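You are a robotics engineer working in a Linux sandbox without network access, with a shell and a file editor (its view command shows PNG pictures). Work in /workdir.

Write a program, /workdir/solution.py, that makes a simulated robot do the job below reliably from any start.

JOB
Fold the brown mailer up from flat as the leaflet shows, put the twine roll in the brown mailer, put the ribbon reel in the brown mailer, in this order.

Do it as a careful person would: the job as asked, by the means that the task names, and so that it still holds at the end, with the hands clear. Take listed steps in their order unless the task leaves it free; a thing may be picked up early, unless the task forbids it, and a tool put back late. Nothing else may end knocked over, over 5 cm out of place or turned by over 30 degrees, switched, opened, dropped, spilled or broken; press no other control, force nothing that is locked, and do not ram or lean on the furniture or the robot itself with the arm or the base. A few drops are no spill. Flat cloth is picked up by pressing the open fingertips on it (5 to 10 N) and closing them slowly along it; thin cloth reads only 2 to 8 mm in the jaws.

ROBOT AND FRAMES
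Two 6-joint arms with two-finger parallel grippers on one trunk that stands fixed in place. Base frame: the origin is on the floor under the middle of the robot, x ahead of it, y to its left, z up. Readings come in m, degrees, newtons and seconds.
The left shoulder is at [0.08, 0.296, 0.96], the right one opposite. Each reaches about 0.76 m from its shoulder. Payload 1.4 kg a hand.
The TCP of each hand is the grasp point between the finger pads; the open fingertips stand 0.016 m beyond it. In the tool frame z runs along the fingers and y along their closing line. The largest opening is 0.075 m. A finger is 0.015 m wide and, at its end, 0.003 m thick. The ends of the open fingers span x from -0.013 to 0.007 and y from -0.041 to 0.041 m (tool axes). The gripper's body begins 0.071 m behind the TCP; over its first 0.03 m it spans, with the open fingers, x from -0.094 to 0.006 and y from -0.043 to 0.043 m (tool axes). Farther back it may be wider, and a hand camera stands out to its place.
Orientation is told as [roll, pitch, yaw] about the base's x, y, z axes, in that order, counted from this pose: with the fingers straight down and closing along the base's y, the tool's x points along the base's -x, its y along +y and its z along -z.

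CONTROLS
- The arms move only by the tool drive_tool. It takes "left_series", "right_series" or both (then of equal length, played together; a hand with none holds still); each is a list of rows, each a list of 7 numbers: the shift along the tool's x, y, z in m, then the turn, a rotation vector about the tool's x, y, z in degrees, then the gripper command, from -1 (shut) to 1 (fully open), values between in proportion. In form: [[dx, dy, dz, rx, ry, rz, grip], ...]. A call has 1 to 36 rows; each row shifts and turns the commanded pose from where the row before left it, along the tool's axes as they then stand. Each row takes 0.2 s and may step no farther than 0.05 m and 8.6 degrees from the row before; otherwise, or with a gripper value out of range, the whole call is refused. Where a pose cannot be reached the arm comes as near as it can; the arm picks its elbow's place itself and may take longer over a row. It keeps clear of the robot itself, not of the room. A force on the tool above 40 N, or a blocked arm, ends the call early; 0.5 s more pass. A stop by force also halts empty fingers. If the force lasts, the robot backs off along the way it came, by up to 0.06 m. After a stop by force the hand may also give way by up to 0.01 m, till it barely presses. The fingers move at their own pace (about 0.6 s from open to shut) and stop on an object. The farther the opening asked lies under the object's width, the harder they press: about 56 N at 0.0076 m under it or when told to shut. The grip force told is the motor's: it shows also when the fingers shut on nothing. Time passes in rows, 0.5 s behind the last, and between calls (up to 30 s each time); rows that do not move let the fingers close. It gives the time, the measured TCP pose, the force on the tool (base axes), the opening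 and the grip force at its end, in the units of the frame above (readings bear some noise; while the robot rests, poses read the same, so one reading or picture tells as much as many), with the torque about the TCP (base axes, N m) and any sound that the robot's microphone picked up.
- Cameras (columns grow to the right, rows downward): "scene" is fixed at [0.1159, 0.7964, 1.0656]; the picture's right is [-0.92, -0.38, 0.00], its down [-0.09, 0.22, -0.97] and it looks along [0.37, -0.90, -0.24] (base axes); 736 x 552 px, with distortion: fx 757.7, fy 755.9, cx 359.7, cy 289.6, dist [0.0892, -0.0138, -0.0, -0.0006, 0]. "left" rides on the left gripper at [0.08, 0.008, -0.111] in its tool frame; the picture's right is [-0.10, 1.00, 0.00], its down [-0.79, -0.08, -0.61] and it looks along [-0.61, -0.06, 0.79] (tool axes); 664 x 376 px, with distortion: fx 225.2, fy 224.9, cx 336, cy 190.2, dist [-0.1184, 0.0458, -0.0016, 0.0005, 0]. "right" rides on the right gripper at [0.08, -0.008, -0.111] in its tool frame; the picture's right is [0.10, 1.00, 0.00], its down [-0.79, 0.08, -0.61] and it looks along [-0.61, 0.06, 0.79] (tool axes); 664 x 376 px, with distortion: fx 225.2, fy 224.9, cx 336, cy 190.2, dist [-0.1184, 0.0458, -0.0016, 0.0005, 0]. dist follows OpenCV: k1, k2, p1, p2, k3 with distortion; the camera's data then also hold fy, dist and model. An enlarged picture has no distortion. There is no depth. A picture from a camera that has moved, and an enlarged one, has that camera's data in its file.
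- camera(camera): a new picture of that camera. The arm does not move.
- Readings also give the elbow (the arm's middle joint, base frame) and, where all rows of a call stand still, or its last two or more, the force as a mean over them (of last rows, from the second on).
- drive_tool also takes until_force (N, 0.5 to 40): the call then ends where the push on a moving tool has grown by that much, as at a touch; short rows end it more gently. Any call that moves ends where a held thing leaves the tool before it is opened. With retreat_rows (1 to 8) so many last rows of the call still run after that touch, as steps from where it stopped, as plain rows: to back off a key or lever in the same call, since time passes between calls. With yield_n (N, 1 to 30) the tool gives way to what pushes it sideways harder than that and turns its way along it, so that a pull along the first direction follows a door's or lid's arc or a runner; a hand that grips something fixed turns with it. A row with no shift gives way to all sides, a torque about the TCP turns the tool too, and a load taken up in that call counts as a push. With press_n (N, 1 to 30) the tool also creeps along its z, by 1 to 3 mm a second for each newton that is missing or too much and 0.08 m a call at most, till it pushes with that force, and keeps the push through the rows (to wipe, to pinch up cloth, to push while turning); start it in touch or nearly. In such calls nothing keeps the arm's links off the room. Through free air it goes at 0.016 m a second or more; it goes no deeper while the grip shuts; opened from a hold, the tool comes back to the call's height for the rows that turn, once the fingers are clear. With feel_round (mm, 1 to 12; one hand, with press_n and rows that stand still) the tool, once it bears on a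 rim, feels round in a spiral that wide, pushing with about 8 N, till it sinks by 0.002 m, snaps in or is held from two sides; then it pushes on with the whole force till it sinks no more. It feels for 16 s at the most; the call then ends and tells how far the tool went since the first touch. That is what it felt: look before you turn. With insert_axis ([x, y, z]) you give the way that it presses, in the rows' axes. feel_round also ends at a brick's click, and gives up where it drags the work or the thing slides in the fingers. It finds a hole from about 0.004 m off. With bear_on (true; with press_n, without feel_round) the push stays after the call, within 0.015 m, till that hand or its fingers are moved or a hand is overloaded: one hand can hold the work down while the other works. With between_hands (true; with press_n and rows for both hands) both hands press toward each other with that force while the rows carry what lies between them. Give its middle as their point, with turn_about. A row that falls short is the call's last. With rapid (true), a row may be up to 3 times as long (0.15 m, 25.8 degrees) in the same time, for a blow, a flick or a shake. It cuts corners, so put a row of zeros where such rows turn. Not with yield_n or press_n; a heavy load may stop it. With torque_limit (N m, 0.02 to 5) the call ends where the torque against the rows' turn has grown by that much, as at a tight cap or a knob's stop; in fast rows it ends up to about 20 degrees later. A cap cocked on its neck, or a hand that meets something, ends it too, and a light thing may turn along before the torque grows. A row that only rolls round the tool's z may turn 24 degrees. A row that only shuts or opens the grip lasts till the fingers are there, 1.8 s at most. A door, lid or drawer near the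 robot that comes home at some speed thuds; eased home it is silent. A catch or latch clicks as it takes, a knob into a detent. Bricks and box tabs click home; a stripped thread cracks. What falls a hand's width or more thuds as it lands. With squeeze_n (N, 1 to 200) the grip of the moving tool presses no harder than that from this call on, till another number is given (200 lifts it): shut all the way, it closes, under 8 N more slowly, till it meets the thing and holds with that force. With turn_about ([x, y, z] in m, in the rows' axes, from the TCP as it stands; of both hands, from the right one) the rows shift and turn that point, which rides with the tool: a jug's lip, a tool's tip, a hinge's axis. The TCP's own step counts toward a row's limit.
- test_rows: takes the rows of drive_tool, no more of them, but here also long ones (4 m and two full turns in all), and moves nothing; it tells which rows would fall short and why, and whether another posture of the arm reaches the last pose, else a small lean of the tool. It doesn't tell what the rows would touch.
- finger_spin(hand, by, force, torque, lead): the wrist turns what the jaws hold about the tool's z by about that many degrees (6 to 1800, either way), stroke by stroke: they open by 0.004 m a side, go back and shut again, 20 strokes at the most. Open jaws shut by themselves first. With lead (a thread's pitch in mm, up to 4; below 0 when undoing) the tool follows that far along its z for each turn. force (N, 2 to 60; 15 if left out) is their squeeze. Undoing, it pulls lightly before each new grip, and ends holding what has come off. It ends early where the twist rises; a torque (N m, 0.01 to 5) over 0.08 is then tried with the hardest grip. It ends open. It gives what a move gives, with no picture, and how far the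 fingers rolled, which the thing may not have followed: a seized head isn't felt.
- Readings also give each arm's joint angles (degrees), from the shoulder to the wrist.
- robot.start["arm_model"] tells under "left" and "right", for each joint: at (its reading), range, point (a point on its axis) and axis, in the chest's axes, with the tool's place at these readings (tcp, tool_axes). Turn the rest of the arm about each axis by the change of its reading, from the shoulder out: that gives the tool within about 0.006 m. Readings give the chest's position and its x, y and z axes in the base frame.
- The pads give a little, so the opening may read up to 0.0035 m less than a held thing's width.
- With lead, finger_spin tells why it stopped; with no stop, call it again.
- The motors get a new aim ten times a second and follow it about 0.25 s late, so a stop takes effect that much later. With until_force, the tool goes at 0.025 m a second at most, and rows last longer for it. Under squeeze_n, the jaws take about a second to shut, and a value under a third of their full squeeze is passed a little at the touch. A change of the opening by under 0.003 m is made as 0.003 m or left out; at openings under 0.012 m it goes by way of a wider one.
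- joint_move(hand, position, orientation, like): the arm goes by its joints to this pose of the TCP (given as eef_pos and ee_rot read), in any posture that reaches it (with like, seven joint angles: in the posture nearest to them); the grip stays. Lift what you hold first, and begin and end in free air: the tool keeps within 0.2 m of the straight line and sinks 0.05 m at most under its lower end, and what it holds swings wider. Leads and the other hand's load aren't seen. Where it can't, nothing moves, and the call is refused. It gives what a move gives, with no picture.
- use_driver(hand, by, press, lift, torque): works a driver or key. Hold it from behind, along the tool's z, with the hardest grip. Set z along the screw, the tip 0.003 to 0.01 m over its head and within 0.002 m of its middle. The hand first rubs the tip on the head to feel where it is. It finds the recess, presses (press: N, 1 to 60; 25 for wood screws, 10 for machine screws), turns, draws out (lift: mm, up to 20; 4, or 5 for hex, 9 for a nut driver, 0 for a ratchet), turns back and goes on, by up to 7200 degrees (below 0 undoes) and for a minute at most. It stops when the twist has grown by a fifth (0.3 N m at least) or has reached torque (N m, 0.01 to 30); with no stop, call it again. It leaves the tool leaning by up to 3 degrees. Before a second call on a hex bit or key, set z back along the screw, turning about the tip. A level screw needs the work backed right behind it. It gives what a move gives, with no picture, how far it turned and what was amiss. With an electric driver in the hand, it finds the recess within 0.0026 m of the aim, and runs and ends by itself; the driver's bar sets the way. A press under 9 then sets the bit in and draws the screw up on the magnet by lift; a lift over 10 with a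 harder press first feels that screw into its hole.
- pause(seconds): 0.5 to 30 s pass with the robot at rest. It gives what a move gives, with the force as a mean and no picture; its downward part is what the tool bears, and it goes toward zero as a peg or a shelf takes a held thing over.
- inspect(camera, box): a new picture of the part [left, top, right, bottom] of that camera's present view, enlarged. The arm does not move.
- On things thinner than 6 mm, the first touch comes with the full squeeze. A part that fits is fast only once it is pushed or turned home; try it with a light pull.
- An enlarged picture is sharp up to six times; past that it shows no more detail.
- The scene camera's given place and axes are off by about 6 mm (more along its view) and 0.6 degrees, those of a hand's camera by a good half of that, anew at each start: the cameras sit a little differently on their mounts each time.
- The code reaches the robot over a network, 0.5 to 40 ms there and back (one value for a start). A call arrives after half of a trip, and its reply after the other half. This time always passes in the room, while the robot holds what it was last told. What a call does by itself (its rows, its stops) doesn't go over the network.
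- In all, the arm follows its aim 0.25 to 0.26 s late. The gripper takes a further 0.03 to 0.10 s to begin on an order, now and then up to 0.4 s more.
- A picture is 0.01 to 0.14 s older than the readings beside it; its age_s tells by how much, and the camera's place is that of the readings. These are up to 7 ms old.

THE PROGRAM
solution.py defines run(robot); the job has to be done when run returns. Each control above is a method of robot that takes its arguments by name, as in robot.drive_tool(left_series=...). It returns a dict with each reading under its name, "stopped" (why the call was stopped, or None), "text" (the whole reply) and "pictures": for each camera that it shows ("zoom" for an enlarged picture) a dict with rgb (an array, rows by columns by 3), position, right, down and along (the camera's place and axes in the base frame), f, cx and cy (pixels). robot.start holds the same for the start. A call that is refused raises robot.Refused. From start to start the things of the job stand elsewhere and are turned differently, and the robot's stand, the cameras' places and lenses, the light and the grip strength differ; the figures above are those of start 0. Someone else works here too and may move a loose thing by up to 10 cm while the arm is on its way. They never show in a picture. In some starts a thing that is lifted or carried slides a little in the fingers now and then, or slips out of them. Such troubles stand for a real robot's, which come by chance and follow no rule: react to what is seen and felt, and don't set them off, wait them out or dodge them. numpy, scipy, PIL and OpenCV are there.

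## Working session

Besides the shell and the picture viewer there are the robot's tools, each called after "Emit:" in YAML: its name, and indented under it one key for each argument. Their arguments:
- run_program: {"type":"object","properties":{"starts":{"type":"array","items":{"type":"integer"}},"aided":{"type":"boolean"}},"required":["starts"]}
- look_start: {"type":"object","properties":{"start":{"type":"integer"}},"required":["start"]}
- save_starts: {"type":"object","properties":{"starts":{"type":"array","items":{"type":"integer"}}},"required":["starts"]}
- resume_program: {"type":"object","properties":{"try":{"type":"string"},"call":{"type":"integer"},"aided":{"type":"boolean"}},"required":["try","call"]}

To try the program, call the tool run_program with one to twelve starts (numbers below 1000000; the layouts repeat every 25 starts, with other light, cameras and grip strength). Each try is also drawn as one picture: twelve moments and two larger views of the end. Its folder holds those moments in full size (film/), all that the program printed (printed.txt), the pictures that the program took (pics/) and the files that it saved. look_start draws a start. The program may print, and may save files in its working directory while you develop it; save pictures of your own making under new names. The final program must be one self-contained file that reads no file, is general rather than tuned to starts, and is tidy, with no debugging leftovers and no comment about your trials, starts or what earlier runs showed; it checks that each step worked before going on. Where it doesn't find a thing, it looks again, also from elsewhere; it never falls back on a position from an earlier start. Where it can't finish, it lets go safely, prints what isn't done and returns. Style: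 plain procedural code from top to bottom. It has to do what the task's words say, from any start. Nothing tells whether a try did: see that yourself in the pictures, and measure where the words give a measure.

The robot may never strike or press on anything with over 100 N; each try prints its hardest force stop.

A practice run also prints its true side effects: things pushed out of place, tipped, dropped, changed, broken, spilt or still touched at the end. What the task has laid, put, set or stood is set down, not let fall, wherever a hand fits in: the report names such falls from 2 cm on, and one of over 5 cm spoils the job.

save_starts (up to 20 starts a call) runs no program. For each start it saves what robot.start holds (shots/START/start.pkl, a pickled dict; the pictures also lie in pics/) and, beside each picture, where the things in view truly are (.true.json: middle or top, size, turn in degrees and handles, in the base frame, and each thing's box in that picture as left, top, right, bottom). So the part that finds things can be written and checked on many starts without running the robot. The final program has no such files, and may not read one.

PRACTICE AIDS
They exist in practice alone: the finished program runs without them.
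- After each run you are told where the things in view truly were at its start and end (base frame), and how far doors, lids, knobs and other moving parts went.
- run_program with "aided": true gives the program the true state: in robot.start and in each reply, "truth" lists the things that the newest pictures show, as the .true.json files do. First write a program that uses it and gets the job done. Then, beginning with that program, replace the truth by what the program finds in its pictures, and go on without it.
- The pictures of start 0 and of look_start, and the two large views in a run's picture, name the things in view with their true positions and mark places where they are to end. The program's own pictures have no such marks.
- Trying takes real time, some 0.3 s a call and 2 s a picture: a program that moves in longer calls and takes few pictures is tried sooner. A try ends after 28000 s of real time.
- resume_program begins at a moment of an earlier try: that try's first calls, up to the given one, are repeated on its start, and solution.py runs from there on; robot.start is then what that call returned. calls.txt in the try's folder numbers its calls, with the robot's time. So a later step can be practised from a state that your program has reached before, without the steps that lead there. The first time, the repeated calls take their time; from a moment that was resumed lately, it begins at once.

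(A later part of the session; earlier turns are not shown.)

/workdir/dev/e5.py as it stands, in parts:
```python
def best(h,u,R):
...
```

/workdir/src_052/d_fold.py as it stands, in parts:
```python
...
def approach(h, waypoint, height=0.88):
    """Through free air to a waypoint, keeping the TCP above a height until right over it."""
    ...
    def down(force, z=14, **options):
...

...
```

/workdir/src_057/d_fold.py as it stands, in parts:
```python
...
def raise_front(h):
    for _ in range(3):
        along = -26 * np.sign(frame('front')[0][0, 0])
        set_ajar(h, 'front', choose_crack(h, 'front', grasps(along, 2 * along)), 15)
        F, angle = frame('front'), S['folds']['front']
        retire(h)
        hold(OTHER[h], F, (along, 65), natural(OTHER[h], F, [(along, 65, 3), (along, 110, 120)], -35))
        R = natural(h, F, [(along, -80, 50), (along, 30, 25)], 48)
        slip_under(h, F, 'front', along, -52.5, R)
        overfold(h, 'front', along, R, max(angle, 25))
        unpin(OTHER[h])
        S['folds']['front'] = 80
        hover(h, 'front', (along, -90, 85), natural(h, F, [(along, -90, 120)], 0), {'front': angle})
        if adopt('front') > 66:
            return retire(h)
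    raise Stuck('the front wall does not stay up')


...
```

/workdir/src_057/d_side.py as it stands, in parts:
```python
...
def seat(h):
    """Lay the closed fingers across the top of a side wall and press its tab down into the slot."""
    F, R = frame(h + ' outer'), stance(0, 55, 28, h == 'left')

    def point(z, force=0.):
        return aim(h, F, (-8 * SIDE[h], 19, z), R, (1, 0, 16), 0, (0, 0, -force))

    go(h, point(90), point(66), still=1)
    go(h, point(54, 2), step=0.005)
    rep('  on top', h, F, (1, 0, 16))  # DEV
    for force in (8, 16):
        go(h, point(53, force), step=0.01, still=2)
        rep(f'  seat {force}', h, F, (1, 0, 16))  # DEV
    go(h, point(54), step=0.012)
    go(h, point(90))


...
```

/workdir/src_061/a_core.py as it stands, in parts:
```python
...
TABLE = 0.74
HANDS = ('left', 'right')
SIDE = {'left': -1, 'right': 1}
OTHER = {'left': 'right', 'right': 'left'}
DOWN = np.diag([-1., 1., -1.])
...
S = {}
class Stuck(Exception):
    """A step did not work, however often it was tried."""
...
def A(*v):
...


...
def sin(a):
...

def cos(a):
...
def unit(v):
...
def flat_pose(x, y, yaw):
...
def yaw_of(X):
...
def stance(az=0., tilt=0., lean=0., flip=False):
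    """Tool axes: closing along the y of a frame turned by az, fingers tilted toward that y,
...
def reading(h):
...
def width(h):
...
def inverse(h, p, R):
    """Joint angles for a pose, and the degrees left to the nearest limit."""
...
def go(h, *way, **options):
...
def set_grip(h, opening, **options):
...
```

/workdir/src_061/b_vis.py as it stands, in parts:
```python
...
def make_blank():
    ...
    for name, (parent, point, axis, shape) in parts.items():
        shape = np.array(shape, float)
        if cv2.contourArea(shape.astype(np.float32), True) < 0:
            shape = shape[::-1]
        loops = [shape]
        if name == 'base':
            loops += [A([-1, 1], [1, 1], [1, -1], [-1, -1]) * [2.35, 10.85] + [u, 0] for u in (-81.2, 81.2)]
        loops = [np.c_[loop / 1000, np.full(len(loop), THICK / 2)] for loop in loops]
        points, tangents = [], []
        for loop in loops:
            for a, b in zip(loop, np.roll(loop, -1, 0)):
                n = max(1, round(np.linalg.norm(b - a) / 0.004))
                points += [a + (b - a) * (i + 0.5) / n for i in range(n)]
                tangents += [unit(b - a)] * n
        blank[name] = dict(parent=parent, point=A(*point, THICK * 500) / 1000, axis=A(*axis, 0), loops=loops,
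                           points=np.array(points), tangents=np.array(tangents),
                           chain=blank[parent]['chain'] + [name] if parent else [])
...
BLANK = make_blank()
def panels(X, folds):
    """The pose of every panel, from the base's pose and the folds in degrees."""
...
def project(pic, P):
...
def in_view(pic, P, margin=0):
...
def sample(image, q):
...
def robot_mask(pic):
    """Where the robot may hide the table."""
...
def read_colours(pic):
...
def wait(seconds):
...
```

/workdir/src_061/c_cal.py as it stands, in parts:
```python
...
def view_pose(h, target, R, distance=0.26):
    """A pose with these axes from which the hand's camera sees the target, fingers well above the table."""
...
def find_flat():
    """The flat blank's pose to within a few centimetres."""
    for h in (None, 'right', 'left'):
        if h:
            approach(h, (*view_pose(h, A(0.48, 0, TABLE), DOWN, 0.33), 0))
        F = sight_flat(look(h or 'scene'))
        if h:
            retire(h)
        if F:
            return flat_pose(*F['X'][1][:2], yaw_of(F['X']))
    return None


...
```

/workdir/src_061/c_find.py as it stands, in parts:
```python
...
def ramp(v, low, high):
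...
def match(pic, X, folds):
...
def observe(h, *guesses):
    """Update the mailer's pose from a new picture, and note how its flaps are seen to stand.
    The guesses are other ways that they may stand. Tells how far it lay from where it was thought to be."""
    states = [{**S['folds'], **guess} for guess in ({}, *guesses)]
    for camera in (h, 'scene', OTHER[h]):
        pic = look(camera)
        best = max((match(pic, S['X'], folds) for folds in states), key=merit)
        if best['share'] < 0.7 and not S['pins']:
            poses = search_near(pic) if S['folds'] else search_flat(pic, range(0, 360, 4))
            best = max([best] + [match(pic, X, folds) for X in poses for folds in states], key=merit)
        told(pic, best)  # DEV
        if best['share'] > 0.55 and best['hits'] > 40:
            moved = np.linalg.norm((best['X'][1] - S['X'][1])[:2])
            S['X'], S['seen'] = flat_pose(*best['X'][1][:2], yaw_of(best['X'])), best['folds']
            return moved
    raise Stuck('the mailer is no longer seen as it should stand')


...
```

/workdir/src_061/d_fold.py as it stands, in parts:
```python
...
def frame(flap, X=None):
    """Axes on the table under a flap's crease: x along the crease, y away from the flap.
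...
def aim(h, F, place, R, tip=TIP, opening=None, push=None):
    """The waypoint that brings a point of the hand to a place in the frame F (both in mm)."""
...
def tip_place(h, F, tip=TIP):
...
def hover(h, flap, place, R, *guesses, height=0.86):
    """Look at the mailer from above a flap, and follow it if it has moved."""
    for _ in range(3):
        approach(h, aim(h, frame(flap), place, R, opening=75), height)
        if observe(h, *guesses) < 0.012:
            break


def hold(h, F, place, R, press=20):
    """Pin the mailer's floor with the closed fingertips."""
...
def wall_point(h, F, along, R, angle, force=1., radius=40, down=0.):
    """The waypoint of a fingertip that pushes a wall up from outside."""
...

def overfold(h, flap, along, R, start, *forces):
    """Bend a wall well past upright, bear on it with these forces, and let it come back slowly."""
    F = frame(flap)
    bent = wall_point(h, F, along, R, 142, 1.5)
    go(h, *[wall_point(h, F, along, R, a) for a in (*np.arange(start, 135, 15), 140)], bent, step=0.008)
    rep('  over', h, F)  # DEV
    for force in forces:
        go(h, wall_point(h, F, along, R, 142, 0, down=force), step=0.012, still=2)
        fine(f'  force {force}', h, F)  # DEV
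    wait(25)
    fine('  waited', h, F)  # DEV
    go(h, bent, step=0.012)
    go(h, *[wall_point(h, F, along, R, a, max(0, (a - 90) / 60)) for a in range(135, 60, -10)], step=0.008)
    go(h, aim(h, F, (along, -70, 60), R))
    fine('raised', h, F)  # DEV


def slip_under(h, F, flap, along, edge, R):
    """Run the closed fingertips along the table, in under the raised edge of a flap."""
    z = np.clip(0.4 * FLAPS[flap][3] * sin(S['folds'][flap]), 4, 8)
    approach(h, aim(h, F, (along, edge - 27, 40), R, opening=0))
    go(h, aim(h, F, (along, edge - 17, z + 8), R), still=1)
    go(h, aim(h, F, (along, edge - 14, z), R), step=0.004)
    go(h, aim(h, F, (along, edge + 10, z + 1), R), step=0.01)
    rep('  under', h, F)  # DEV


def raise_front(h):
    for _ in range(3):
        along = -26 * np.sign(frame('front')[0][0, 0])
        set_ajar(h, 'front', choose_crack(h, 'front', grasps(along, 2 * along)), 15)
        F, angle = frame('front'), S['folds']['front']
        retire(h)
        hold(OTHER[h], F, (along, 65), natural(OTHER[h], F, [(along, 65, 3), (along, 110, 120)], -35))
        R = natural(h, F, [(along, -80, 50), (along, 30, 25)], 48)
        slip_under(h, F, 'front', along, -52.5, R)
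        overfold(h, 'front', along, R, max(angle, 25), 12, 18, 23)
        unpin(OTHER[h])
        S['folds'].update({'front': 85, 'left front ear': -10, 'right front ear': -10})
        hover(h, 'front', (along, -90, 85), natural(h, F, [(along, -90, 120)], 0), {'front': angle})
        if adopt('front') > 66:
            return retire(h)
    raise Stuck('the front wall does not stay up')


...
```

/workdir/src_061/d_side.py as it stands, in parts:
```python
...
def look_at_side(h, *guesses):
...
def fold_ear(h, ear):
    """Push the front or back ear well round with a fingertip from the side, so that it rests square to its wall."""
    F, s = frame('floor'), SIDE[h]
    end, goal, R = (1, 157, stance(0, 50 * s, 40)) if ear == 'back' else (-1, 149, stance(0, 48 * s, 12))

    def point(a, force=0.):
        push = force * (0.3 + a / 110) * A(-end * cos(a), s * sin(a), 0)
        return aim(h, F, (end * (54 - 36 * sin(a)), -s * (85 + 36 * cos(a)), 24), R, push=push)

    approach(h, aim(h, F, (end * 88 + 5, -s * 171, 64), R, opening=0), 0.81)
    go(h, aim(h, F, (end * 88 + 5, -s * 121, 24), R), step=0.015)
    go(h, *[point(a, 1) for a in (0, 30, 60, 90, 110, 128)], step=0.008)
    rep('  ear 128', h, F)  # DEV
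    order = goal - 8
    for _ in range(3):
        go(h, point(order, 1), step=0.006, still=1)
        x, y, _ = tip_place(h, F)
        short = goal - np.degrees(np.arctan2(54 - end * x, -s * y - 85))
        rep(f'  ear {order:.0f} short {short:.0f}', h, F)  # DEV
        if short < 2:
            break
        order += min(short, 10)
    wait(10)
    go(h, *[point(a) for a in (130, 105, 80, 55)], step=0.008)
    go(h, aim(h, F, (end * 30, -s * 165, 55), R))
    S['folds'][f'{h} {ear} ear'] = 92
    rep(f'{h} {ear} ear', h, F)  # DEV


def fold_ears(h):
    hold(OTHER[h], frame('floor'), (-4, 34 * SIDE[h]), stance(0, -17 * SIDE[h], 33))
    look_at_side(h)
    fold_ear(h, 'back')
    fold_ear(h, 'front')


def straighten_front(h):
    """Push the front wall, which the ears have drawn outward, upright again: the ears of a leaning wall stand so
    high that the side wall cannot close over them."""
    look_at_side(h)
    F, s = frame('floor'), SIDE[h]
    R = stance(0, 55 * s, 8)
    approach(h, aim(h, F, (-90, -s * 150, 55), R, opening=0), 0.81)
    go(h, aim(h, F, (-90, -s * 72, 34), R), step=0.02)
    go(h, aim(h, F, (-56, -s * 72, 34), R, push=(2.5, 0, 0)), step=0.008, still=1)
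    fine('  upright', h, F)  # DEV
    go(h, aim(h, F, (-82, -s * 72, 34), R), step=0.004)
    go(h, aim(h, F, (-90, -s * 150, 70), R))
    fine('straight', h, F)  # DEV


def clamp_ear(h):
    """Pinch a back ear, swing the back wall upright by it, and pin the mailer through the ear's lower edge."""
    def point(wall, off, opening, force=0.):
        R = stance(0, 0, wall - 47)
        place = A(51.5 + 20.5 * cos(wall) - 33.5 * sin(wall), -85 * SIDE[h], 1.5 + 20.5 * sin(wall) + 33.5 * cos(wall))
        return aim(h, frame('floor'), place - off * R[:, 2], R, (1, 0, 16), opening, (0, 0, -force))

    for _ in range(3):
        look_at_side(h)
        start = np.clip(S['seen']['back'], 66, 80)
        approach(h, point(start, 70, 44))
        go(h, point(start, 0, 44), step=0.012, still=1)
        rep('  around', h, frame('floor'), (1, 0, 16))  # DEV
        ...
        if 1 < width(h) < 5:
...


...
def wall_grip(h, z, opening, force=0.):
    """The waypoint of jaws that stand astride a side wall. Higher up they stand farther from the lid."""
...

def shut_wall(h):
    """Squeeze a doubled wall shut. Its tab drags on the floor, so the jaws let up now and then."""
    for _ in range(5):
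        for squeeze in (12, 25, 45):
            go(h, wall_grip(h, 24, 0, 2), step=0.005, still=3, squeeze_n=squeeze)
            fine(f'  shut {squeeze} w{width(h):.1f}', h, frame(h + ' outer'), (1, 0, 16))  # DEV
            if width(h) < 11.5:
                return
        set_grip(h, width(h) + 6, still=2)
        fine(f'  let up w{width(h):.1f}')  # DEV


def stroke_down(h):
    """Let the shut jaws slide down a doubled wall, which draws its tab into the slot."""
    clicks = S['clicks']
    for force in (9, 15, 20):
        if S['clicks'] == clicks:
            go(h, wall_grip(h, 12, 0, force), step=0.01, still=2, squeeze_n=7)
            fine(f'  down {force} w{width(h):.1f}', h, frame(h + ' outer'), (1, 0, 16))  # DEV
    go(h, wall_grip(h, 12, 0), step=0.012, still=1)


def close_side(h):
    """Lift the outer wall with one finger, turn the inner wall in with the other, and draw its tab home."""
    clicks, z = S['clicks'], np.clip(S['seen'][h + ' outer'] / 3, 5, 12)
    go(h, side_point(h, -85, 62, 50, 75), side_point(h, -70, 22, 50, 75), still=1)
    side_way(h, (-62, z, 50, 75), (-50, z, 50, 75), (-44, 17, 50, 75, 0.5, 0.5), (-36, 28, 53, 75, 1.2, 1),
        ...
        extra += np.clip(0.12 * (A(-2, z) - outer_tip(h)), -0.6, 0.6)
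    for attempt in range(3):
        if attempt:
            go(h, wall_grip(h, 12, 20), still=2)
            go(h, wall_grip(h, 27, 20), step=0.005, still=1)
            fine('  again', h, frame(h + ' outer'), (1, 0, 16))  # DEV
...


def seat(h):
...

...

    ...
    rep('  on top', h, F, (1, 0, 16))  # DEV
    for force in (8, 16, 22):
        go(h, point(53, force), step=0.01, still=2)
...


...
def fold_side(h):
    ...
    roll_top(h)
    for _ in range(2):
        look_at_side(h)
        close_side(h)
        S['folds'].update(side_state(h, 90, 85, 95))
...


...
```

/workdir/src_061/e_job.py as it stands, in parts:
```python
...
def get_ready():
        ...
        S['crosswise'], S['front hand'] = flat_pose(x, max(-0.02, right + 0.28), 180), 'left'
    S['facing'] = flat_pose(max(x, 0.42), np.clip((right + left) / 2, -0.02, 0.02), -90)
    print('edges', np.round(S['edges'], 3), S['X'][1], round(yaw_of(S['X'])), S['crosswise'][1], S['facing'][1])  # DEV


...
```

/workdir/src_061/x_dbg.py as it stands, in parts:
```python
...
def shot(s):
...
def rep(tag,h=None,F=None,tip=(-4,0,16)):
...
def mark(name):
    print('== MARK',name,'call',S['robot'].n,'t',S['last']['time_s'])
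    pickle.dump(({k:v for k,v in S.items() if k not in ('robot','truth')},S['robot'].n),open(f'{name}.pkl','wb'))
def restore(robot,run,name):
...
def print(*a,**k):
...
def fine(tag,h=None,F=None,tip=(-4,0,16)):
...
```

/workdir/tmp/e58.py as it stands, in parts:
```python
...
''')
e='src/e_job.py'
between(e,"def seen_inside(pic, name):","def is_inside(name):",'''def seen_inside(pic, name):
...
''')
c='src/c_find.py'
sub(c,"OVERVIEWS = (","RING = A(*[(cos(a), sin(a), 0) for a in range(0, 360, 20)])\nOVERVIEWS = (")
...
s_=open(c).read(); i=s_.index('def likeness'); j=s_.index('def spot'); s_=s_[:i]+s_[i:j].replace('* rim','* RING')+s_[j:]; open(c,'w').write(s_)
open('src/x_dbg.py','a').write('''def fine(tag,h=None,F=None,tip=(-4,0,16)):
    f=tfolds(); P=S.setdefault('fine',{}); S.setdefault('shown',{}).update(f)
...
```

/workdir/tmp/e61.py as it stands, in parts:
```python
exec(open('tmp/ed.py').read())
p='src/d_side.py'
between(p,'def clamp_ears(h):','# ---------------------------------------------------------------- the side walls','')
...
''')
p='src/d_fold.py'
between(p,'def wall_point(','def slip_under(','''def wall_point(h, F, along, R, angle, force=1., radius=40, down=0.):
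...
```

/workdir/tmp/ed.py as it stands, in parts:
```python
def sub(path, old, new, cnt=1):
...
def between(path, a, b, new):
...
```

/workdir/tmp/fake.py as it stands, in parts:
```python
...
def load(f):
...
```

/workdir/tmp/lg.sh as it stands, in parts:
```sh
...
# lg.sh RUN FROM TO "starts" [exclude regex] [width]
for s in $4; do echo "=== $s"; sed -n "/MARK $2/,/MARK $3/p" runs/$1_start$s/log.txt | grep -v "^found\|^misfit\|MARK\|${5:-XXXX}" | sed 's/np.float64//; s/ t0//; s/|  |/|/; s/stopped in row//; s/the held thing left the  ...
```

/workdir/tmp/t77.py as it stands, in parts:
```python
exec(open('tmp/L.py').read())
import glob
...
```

```bash
cd /workdir && cat tmp/L.py; cat > tmp/ear1.py <<'EOF'
exec(open('tmp/L.py').read())
import glob,re
def outline_contrast(pic, name, folds):
    R, t = panels(S['X'], folds)[name]
    part = BLANK[name]
    free = (np.abs(part['points'][:, 0]) > 0.089) & (np.abs(part['points'][:, 1]) > 0.06)
    P, along = part['points'][free] @ R.T + t, part['tangents'][free] @ R.T
    q = project(pic, P)
    across = unit(project(pic, P + 1e-4 * along) - q)[:, ::-1] * (1, -1)
    light = np.log(sample(pic['light'], q[:, None] + np.arange(-4, 5)[:, None] * across[:, None]) + 3)
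    step = np.abs(light[:, 3:] - light[:, :-3]).max(1)
    return np.mean(ramp(step, 0.08, 0.25) * in_view(pic, P, 4) * (sample(pic['robot'], q) < 0.5))
out=[]
for run in sorted(glob.glob('runs/061_start*')):
    log=open(run+'/log.txt').read()
    seg=log[log.index('MARK ajar'):log.index('MARK clamped')+200]
    ids=[int(x) for x in re.findall(r'SEE(\d+)',seg)]
    for i in ids:
        pic,X,f,st=pickle.load(open(f'{run}/v{i:03d}.pkl','rb'))
        S.update(st); read_colours(pic); pic['robot']=robot_mask(pic); h=pic['camera']
        F=match(pic,S['X'],S['folds']); S['X']=flat_pose(*F['X'][1][:2],yaw_of(F['X']))
        s=f'{run[-2:]} {i} {h[0]}'
        for ear,walls in (('front',(72,80,88)),('back',(60,68,76,86))):
            name=f'{h} {ear} ear'; ang=np.arange(-70,125,4)
            sc=np.array([max(outline_contrast(pic,name,{ear:w,name:a}) for w in walls) for a in ang])
            s+=f' | {ear} true {f.get(name,np.nan):4.0f} best {ang[sc.argmax()]:4d} in {sc[(ang>70)&(ang<112)].max():.2f} out {sc[ang<50].max():.2f}'
        print(s)
EOF
python3 tmp/ear1.py
```

```text
import glob as _g
for _f in sorted(_g.glob('/workdir/src/[a-x]_*.py')): exec(compile(open(_f).read(),_f,'exec'))
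26 25 r | front true  -13 best  -10 in 0.18 out 1.00 | back true    0 best   14 in 0.06 out 0.71
26 26 l | front true  -13 best  -14 in 0.14 out 0.92 | back true    0 best   -2 in 0.02 out 0.17
26 27 l | front true   96 best   98 in 0.79 out 0.44 | back true   87 best   82 in 0.37 out 0.01
26 28 r | front true   96 best   94 in 1.00 out 0.46 | back true  nan best   94 in 0.86 out 0.01
30 25 r | front true   -9 best   -6 in 0.17 out 0.95 | back true    0 best  -26 in 0.04 out 0.68
30 26 l | front true   -9 best   -6 in 0.17 out 0.92 | back true    0 best  -10 in 0.05 out 0.07
30 27 l | front true   98 best   98 in 0.78 out 0.42 | back true   86 best   86 in 0.56 out 0.01
30 28 r | front true   95 best   94 in 0.73 out 0.47 | back true  nan best   90 in 0.83 out 0.00
31 24 r | front true  -14 best  -10 in 0.17 out 0.97 | back true    0 best    6 in 0.12 out 0.84
31 25 r | front true  -14 best  -14 in 0.17 out 0.97 | back true    0 best   10 in 0.11 out 0.73
31 26 l | front true  -14 best   -6 in 0.17 out 0.87 | back true    0 best   -2 in 0.04 out 0.21
31 27 l | front true   96 best   94 in 0.86 out 0.43 | back true   84 best   86 in 0.47 out 0.00
31 28 r | front true   98 best   94 in 1.00 out 0.53 | back true  nan best   86 in 0.83 out 0.00
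38 21 r | front true  -13 best  -14 in 0.15 out 0.97 | back true    0 best   -6 in 0.24 out 0.91
38 22 r | front true  -13 best  -14 in 0.14 out 1.00 | back true    0 best  -34 in 0.09 out 0.78
38 23 l | front true  -13 best  -10 in 0.16 out 0.95 | back true    0 best  -10 in 0.04 out 0.08
38 24 l | front true   99 best  110 in 0.69 out 0.49 | back true   85 best   86 in 0.53 out 0.03
38 25 r | front true   95 best   94 in 0.99 out 0.59 | back true  nan best   86 in 0.89 out 0.00
39 24 r | front true  -31 best  -34 in 0.17 out 0.98 | back true  nan best   10 in 0.03 out 0.80
39 25 l | front true  -31 best  -30 in 0.15 out 1.00 | back true    0 best   10 in 0.06 out 0.29
39 26 l | front true  -33 best  -34 in 0.17 out 1.00 | back true   85 best   86 in 0.53 out 0.04
39 27 r | front true  -33 best  -30 in 0.32 out 0.89 | back true  nan best   82 in 0.93 out 0.01
40 33 r | front true  -10 best   -6 in 0.17 out 0.92 | back true    0 best    6 in 0.10 out 0.63
40 34 r | front true  -10 best   -6 in 0.17 out 0.93 | back true    0 best    2 in 0.04 out 0.61
40 35 l | front true  -10 best  -10 in 0.17 out 0.85 | back true    1 best   14 in 0.02 out 0.09
40 36 l | front true   98 best   98 in 0.68 out 0.42 | back true   86 best   86 in 0.21 out 0.00
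40 37 r | front true   96 best   94 in 0.98 out 0.47 | back true  nan best   90 in 0.89 out 0.00
41 25 r | front true  -13 best  -14 in 0.19 out 0.95 | back true    0 best    6 in 0.07 out 0.88
41 26 l | front true  -13 best  -10 in 0.17 out 0.93 | back true    1 best   10 in 0.03 out 0.05
41 27 l | front true   97 best   98 in 0.74 out 0.45 | back true   83 best   82 in 0.42 out 0.00
41 28 r | front true   96 best   90 in 0.99 out 0.55 | back true  nan best   82 in 0.89 out 0.00
42 21 r | front true  -14 best  -18 in 0.13 out 0.89 | back true    0 best  -10 in 0.14 out 0.87
42 22 r | front true  -14 best  -14 in 0.16 out 0.95 | back true    0 best   -2 in 0.04 out 0.81
42 23 l | front true  -14 best  -10 in 0.17 out 0.89 | back true    0 best    6 in 0.03 out 0.08
42 24 l | front true   97 best  110 in 0.75 out 0.51 | back true   85 best   86 in 0.49 out 0.00
42 25 r | front true   97 best   94 in 0.90 out 0.43 | back true  nan best   90 in 0.94 out 0.00
45 28 r | front true  -12 best  -14 in 0.17 out 0.93 | back true    0 best   -2 in 0.02 out 0.84
45 29 l | front true  -12 best  -14 in 0.17 out 0.97 | back true    0 best  -10 in 0.01 out 0.26
45 30 l | front true   94 best   94 in 0.81 out 0.46 | back true   87 best   90 in 0.36 out 0.00
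45 31 r | front true   94 best   98 in 1.00 out 0.50 | back true  nan best   90 in 0.89 out 0.00
47 29 r | front true  -14 best  -10 in 0.09 out 0.91 | back true    0 best  -34 in 0.03 out 0.68
47 30 l | front true  -14 best  -14 in 0.11 out 0.93 | back true    0 best   10 in 0.01 out 0.10
47 31 l | front true   98 best   94 in 0.83 out 0.45 | back true   85 best   82 in 0.43 out 0.00
47 32 r | front true   99 best  102 in 1.00 out 0.37 | back true  nan best   90 in 0.83 out 0.00
48 20 r | front true  -37 best  -42 in 0.17 out 0.96 | back true    0 best   10 in 0.03 out 0.70
48 21 l | front true  -37 best  -38 in 0.17 out 0.98 | back true    0 best   -2 in 0.05 out 0.50
48 22 l | front true  -38 best  -38 in 0.14 out 0.98 | back true   83 best   82 in 0.32 out 0.00
48 23 r | front true  -38 best  -42 in 0.39 out 1.00 | back true  nan best   86 in 0.83 out 0.00
49 21 r | front true  -16 best  -14 in 0.15 out 0.91 | back true    0 best  -34 in 0.01 out 0.86
49 22 l | front true  -16 best  -18 in 0.13 out 0.82 | back true    0 best   74 in 0.04 out 0.01
49 23 l | front true   96 best  110 in 0.65 out 0.41 | back true   87 best   90 in 0.41 out 0.00
49 24 r | front true   97 best   98 in 0.85 out 0.43 | back true  nan best   94 in 0.76 out 0.00
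```

```bash
cd /workdir && for s in 26 30 31 38 39 40 41 42 45 47 48 49; do echo -n "$s: "; grep -m5 "  over\|  force\|  waited" runs/061_start$s/log.txt | sed 's/ [lr][fb]e[-0-9.]*//g; s/M\[[-0-9,]*\] y[-0-9]* t[0-9]//; s/|//g; s/[lr]:\[[-0-9]*,/[/; s/  */ /g; s/force//' | tr '\n' ';'; echo; done; python3 - <<'EOF'
exec(open('/workdir/tmp/L.py').read())
st,T=shot(0)
for h in HANDS:
    for d in (0.33,0.3,0.28):
        for R,n in ((DOWN,'down'),(stance(0,0,12),'l12'),(stance(0,0,25),'l25')):
            p,R=view_pose(h,A(0.48,0,TABLE),R,d); q,sp=inverse(h,p,R); print(h,d,n,p,np.round(q),round(sp))
print(S['arm']['left']['range'])
EOF
```

```text
26:  over F136 [26,25] f[4,-7,9];  12 F137.4 [26,23] f[1,-4,9];  18 F140.7 [27,20] f[-1,-4,14];  23 F143.1 [27,18] f[-1,-4,16]; waited F146.5 [29,17] f[0,-3,15];
30:  over F135 [23,22] f[6,-7,8];  12 F136.1 [23,21] f[0,-3,8];  18 F138.8 [23,19] f[0,-5,13];  23 F142.0 [24,17] f[-1,-5,16]; waited F144.0 [24,16] f[-1,-3,14];
31:  over F135 [27,26] f[-2,-5,6];  12 F136.8 [27,24] f[1,-4,8];  18 F140.1 [29,21] f[0,-5,12];  23 F143.6 [30,18] f[3,-4,15]; waited F147.0 [31,17] f[0,-5,16];
38:  over F135 [25,24] f[-2,-7,8];  12 F137.3 [25,22] f[0,-4,10];  18 F139.8 [26,20] f[1,-4,13];  23 F142.9 [27,18] f[0,-5,17]; waited F146.7 [28,16] f[1,-4,15];
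39:  over F136 [24,24] f[3,-8,6];  12 F138.3 [24,22] f[0,-6,10];  18 F142.0 [25,20] f[-2,-5,13];  23 F145.0 [26,17] f[0,-7,17]; waited F157.0 [29,12] f[0,-4,15];
40:  over F135 [22,19] f[3,-9,7];  12 F136.4 [22,18] f[0,-6,9];  18 F139.5 [22,16] f[1,-7,14];  23 F141.8 [23,14] f[1,-6,17]; waited F144.7 [24,13] f[0,-5,16];
41:  over F135 [30,26] f[-2,-4,6];  12 F135.9 [30,24] f[-1,-2,9];  18 F140.6 [32,21] f[1,-3,12];  23 F143.2 [33,19] f[1,-3,14]; waited F146.8 [34,17] f[1,-2,15];
42:  over F135 [26,26] f[-2,-5,6];  12 F137.4 [26,23] f[1,-4,9];  18 F140.3 [27,21] f[1,-5,13];  23 F143.5 [28,18] f[1,-5,17]; waited F147.1 [29,16] f[2,-4,16];
45:  over F135 [27,26] f[6,-9,9];  12 F136.7 [27,24] f[1,-3,9];  18 F139.9 [28,22] f[-1,-4,13];  23 F142.8 [28,20] f[0,-4,15]; waited F145.7 [29,18] f[0,-3,16];
47:  over F134 [30,28] f[1,-4,6];  12 F136.7 [30,26] f[-1,-2,8];  18 F140.3 [32,23] f[0,-2,12];  23 F144.4 [34,21] f[0,-4,14]; waited F147.2 [34,19] f[-1,-2,14];
48:  over F136 [28,27] f[2,-6,6];  12 F138.5 [28,25] f[-2,-4,10];  18 F142.5 [29,22] f[0,-5,15];  23 F146.4 [31,20] f[-1,-4,16]; waited F158.1 [34,14] f[0,-1,13];
49:  over F136 [27,26] f[-2,-7,9];  12 F137.2 [27,25] f[0,-2,9];  18 F141.1 [28,22] f[1,-4,13];  23 F144.0 [29,20] f[1,-4,16]; waited F148.0 [31,18] f[-1,-4,15];
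left 0.33 down [0.44 0.   0.94] [ 35.  74.  -3. 107.  90.  35.] -99
left 0.33 l12 [0.4  0.   0.93] [40. 43. 57. 71. 98. 40.] 17
left 0.33 l25 [0.36 0.   0.91] [ 48.  26.  89.  47. 108.  45.] 41
left 0.3 down [0.46 0.   0.91] [ 34.  76.  -1. 103.  90.  34.] -99
left 0.3 l12 [0.42 0.   0.9 ] [39. 46. 56. 68. 98. 39.] 20
left 0.3 l25 [0.39 0.   0.88] [ 46.  30.  88.  43. 108.  43.] 45
left 0.28 down [0.46 0.   0.89] [ 34.  78.  -0. 101.  90.  34.] -99
left 0.28 l12 [0.43 0.   0.89] [38. 49. 56. 66. 97. 38.] 22
left 0.28 l25 [0.4  0.   0.87] [ 44.  33.  87.  41. 107.  41.] 47
right 0.33 down [0.44 0.   0.94] [ 35.  74.  -2. 107.  90.  35.] -99
right 0.33 l12 [0.4  0.   0.93] [40. 43. 57. 71. 98. 40.] 17
right 0.33 l25 [0.36 0.   0.91] [ 48.  26.  89.  47. 108.  45.] 41
right 0.3 down [0.46 0.   0.91] [ 34.  76.  -1. 103.  90.  35.] -99
right 0.3 l12 [0.42 0.   0.9 ] [39. 46. 56. 68. 98. 39.] 20
right 0.3 l25 [0.39 0.   0.88] [ 46.  30.  88.  44. 108.  43.] 44
right 0.28 down [0.46 0.   0.89] [ 34.  78.   0. 100.  90.  34.] -99
right 0.28 l12 [0.43 0.   0.89] [38. 49. 56. 66. 97. 38.] 22
right 0.28 l25 [0.4  0.   0.87] [ 44.  33.  87.  41. 107.  41.] 47
[[-148.  173.]
 [ -88.  118.]
 [   2.  175.]
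 [ -88.   88.]
 [   2.  178.]
 [-118.  118.]]
```

```bash
cd /workdir && cat > tmp/e62.py <<'EOF'
exec(open('tmp/ed.py').read())
p='src/c_cal.py'
sub(p,"view_pose(h, A(0.48, 0, TABLE), DOWN, 0.33)","view_pose(h, A(0.48, 0, TABLE), stance(0, 0, 15), 0.33)")
p='src/c_find.py'
sub(p,"S['X'], S['seen'] = flat_pose(*best['X'][1][:2], yaw_of(best['X'])), best['folds']",
      "S.update(X=flat_pose(*best['X'][1][:2], yaw_of(best['X'])), seen=best['folds'], picture=pic)")
open(p,'a').write('''

def ear_contrast(pic, name, folds):
    """From 0 to 1, how plainly the picture shows an edge where an ear's free edges would be with these folds."""
    (R, t), ear = panels(S['X'], folds)[name], BLANK[name]
    free = np.all(np.abs(ear['points'][:, :2]) > (0.089, 0.06), 1)
    P, along = ear['points'][free] @ R.T + t, ear['tangents'][free] @ R.T
    q = project(pic, P)
    across = unit(project(pic, P + 1e-4 * along) - q)[:, ::-1] * (1, -1)
    light = np.log(sample(pic['light'], q[:, None] + np.arange(-4, 5)[:, None] * across[:, None]) + 3)
    step = np.abs(light[:, 3:] - light[:, :-3]).max(1)
    return np.mean(ramp(step, 0.08, 0.25) * in_view(pic, P, 4) * (sample(pic['robot'], q) < 0.5))


def sticks_out(h, wall):
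    """Whether the last picture shows a wall's ear standing out to the side, and not folded in."""
    name = f'{h} {wall} ear'
    outside, inside = (max(ear_contrast(S['picture'], name, {wall: upright, name: angle})
                           for angle in angles for upright in (62, 70, 78, 86))
                       for angles in (range(-70, 50, 4), range(74, 112, 4)))
    print('  ear seen', name, round(inside, 2), round(outside, 2))  # DEV
    return outside > max(1.25 * inside, 0.07)
''')
p='src/x_dbg.py'
sub(p,"if k not in ('robot','truth')}","if k not in ('robot','truth','picture')}")
p='src/d_fold.py'
between(p,'def overfold(','def slip_under(','''def bear_on_wall(h, F, along, R):
    """Press the overfolded front wall farther down. Its ears stand on the side flaps; they may give, but not fold."""
    def press(force):
        go(h, wall_point(h, F, along, R, 142, 0, down=force), step=0.012, still=3)
        fine(f'  force {force}', h, F)  # DEV
        return reading(h)[0][2]

    for force in (12, 17, 21):
        level = press(force)
    for _ in range(8):
        wait(3)
        if reading(h)[0][2] < level - 0.0015:
            force -= 4
            level = press(force)
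    fine('  waited', h, F)  # DEV
    go(h, wall_point(h, F, along, R, 142, 1.5), step=0.012)


def overfold(h, flap, along, R, start):
    """Bend a wall well past upright, hold it there and let it come back slowly."""
    F = frame(flap)
    go(h, *[wall_point(h, F, along, R, a) for a in (*np.arange(start, 135, 15), 140)],
       wall_point(h, F, along, R, 142, 1.5), step=0.008)
    rep('  over', h, F)  # DEV
    if flap == 'front':
        bear_on_wall(h, F, along, R)
    else:
        wait(25)
    go(h, *[wall_point(h, F, along, R, a, max(0, (a - 90) / 60)) for a in range(135, 60, -10)], step=0.008)
    go(h, aim(h, F, (along, -70, 60), R))
    fine('raised', h, F)  # DEV


''')
sub(p,"max(angle, 25), 12, 18, 23)","max(angle, 25))")
p='src/d_side.py'
between(p,'def fold_ears(h):','def clamp_ear(h):','''def fold_ears(h):
    hold(OTHER[h], frame('floor'), (-4, 34 * SIDE[h]), stance(0, -17 * SIDE[h], 33))
    look_at_side(h)
    ears = ['back', 'front']
    for _ in range(3):
        for ear in ears:
            fold_ear(h, ear)
        look_at_side(h)
        ears = [ear for ear in ears if sticks_out(h, ear)]
        if not ears:
            return
    raise Stuck(f'the {h} {ears[0]} ear does not stay in')


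def straighten_front(h):
    """Push the front wall, which the ears have drawn outward, upright again: the ears of a leaning wall stand so
    high that the side wall cannot close over them."""
    look_at_side(h)
    F, s = frame('floor'), SIDE[h]
    R = stance(0, 55 * s, 8)
    approach(h, aim(h, F, (-90, -s * 150, 55), R, opening=0), 0.81)
    go(h, aim(h, F, (-90, -s * 72, 34), R), step=0.02)
    for force in (1.5, 2.5, 4):
        go(h, aim(h, F, (-56, -s * 72, 34), R, push=(force, 0, 0)), step=0.008, still=1)
        fine(f'  upright {force}', h, F)  # DEV
        if tip_place(h, F)[0] > -57:
            break
    go(h, aim(h, F, (-82, -s * 72, 34), R), step=0.004)
    go(h, aim(h, F, (-90, -s * 150, 70), R))
    fine('straight', h, F)  # DEV


''')
sub(p,"stance(0, 0, wall - 47)","stance(0, 0, wall - 46)")
sub(p,"place = A(51.5 + 20.5 * cos(wall) - 33.5 * sin(wall), -85 * SIDE[h], 1.5 + 20.5 * sin(wall) + 33.5 * cos(wall))",
      "place = A(51.5 + 24 * cos(wall) - 28.5 * sin(wall), -85 * SIDE[h], 1.5 + 24 * sin(wall) + 28.5 * cos(wall))")
between(p,'def shut_wall(h):','def stroke_down(h):','''def shut_wall(h):
    """Squeeze a doubled wall shut, no harder than it takes: a hard squeeze sets the tab beyond the slot.
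    The tab drags on the floor, so the jaws let up now and then."""
    for squeezes in [(7, 12, 25, 45)] + 5 * [(12, 25, 45)]:
        for squeeze in squeezes:
            go(h, wall_grip(h, 24, 0, 1), step=0.005, still=4, squeeze_n=squeeze)
            fine(f'  shut {squeeze} w{width(h):.1f}', h, frame(h + ' outer'), (1, 0, 16))  # DEV
            if width(h) < (10.4 if squeeze < 45 else 11.5):
                return
        set_grip(h, width(h) + 6, still=2)
        fine(f'  let up w{width(h):.1f}')  # DEV


''')
between(p,'def stroke_down(h):','def close_side(h):','''def stroke_down(h):
    """Ease the grip on a doubled wall and let the jaws slide down it, which draws its tab into the slot."""
    clicks = S['clicks']
    if width(h) < 9.2:
        set_grip(h, 0, squeeze_n=2, still=3)
        fine(f'  eased w{width(h):.1f}')  # DEV
    for force in (9, 15):
        if S['clicks'] == clicks:
            go(h, wall_grip(h, 12, 0, force), step=0.01, still=2, squeeze_n=6)
            fine(f'  down {force} w{width(h):.1f}', h, frame(h + ' outer'), (1, 0, 16))  # DEV
    go(h, wall_grip(h, 12, 0), step=0.012, still=1)


''')
sub(p,"    for attempt in range(3):\n        if attempt:\n            go(h, wall_grip(h, 12, 20), still=2)\n            go(h, wall_grip(h, 27, 20), step=0.005, still=1)",
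      "    for attempt in range(4):\n        if attempt:\n            go(h, wall_grip(h, 12, 16), still=2)\n            go(h, wall_grip(h, 26, 16), step=0.005, still=1)")
sub(p,"for force in (8, 16, 22):","for force in (8, 16):")
sub(p,"    for _ in range(2):\n        look_at_side(h)\n        close_side(h)","    for _ in range(3):\n        look_at_side(h)\n        close_side(h)")
p='src/e_job.py'
sub(p,"flat_pose(max(x, 0.42),","flat_pose(max(x, 0.44),")
EOF
python3 tmp/e62.py && ./mk.sh && python3 tmp/fake.py "[0,19,21,3,5,23,20]" 2>&1 | tail -20; grep -n "observe\|sticks" tmp/fake.py | head
```

```text
    fold_ends()
    ~~~~~~~~~^^
  File "/workdir/src/d_side.py", line 268, in fold_ends
    fold_ears('right')
    ~~~~~~~~~^^^^^^^^^
  File "/workdir/src/d_side.py", line 46, in fold_ears
    ears = [ear for ear in ears if sticks_out(h, ear)]
                                   ~~~~~~~~~~^^^^^^^^
  File "/workdir/src/c_find.py", line 192, in sticks_out
    outside, inside = (max(ear_contrast(S['picture'], name, {wall: upright, name: angle})
    ^^^^^^^^^^^^^^^
  File "/workdir/src/c_find.py", line 192, in <genexpr>
    outside, inside = (max(ear_contrast(S['picture'], name, {wall: upright, name: angle})
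                       ~~~^^^^^^^^^^^^^^^^^^^^^^^^^^^^^^^^^^^^^^^^^^^^^^^^^^^^^^^^^^^^^^^
                           for angle in angles for upright in (62, 70, 78, 86))
                           ^^^^^^^^^^^^^^^^^^^^^^^^^^^^^^^^^^^^^^^^^^^^^^^^^^^^
  File "/workdir/src/c_find.py", line 192, in <genexpr>
    outside, inside = (max(ear_contrast(S['picture'], name, {wall: upright, name: angle})
                                        ~^^^^^^^^^^^
KeyError: 'picture'
47:    global seen_inside,calibrate,overview_,find_thing,survey,observe,look,prepare,spot,keep,mark,rep,tX,titem
58:    def observe(h,*g): K.t+=1; S['seen']=dict(S['folds']); return 0
```

```bash
cd /workdir && ls && wc -l src/*.py solution.py && sed -n 35,70p tmp/fake.py
```

```text
dev
mk.sh
pics
runs
shots
solution.py
src
src_052
src_054
src_055
src_056
src_057
src_061
start0
tmp
   272 src/a_core.py
   313 src/b_vis.py
   103 src/c_cal.py
   196 src/c_find.py
   408 src/d_fold.py
   289 src/d_side.py
   269 src/e_job.py
   103 src/x_dbg.py
  1953 solution.py
  3906 total
    while f: fn.append(f.f_code.co_name); f=f.f_back
    if 'bear' in fn:
        q,m=inverse(h,*out)
        if m<0: S['robot'].r.bad.append((h,round(m),np.round(q).tolist(),np.round(out[0],2).tolist(),['pushed']))
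        return p,R
    return out
def stack_names():
    fn=[]; f=sys._getframe(1)
    while f: fn.append(f.f_code.co_name); f=f.f_back
    return fn
real_survey=survey; real_prepare=prepare
def one(n,verbose=False):
    global seen_inside,calibrate,overview_,find_thing,survey,observe,look,prepare,spot,keep,mark,rep,tX,titem
    st,T=shot(n); m=T['brown mailer']; items={k:A(*T[k]['centre'][:2]) for k in THINGS if k in T}
    prepare=real_prepare
    if os.path.exists(f'runs/053_start{n}/items.pkl'):
        S['at']=items; real_survey([load(f'runs/053_start{n}/v{k:03d}.pkl') for k in (2,3,4,5)]); edges,leaf=S['edges'],S['leaflet']
    else:
        c=(items['twine roll'][1]+items['ribbon reel'][1])/2; b=max(.66,max(p[:,0].max() for p in footprint(flat_pose(*m['centre'][:2],m['yaw']),{}))+.02,items['twine roll'][0]+.06,items['ribbon reel'][0]+.06)
        edges=(b-.42,b,c-.375,c+.375); leaf=(GRID[...,0]>b)&(abs(GRID[...,1]-c)<.22)
    def calibrate(): S['X']=flat_pose(*m['centre'][:2],m['yaw']); return True
    def find_thing(name,pics=()): S['at'].setdefault(name,items[name]); return True
    def survey(pics): S['edges'],S['leaflet']=edges,leaf
    def observe(h,*g): K.t+=1; S['seen']=dict(S['folds']); return 0
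    seen_inside=lambda p,n:True; look=lambda h:None; prepare=lambda p:p; spot=lambda pic,name,near:(1,near); keep=lambda p:None; rep=lambda *a:None; tX=lambda:None; titem=lambda n:''
    marks=[]; mark=lambda name:marks.append((name,round(K.t)))
    if os.environ.get('UPTO'):
        def mark(name):
            if name==os.environ['UPTO']: raise Stuck('upto')
    K=Kin(st); buf=io.StringIO(); t0=time.process_time()
    with contextlib.redirect_stdout(buf): run(K)
    L=buf.getvalue().split('\n')
    print(f'#{n}',m['centre'][:2],m['yaw'],np.round(edges,2),'t',round(K.t),'calls',K.calls,'cpu',round(time.process_time()-t0),L[-2][:70] if 'Stopped' in L[-2] else '')
    for l in L:
        if l.startswith(('aside','grasp','slide','ajar front','ajar tuck')) and verbose: print('    ',l)
    if verbose: print(marks)
```

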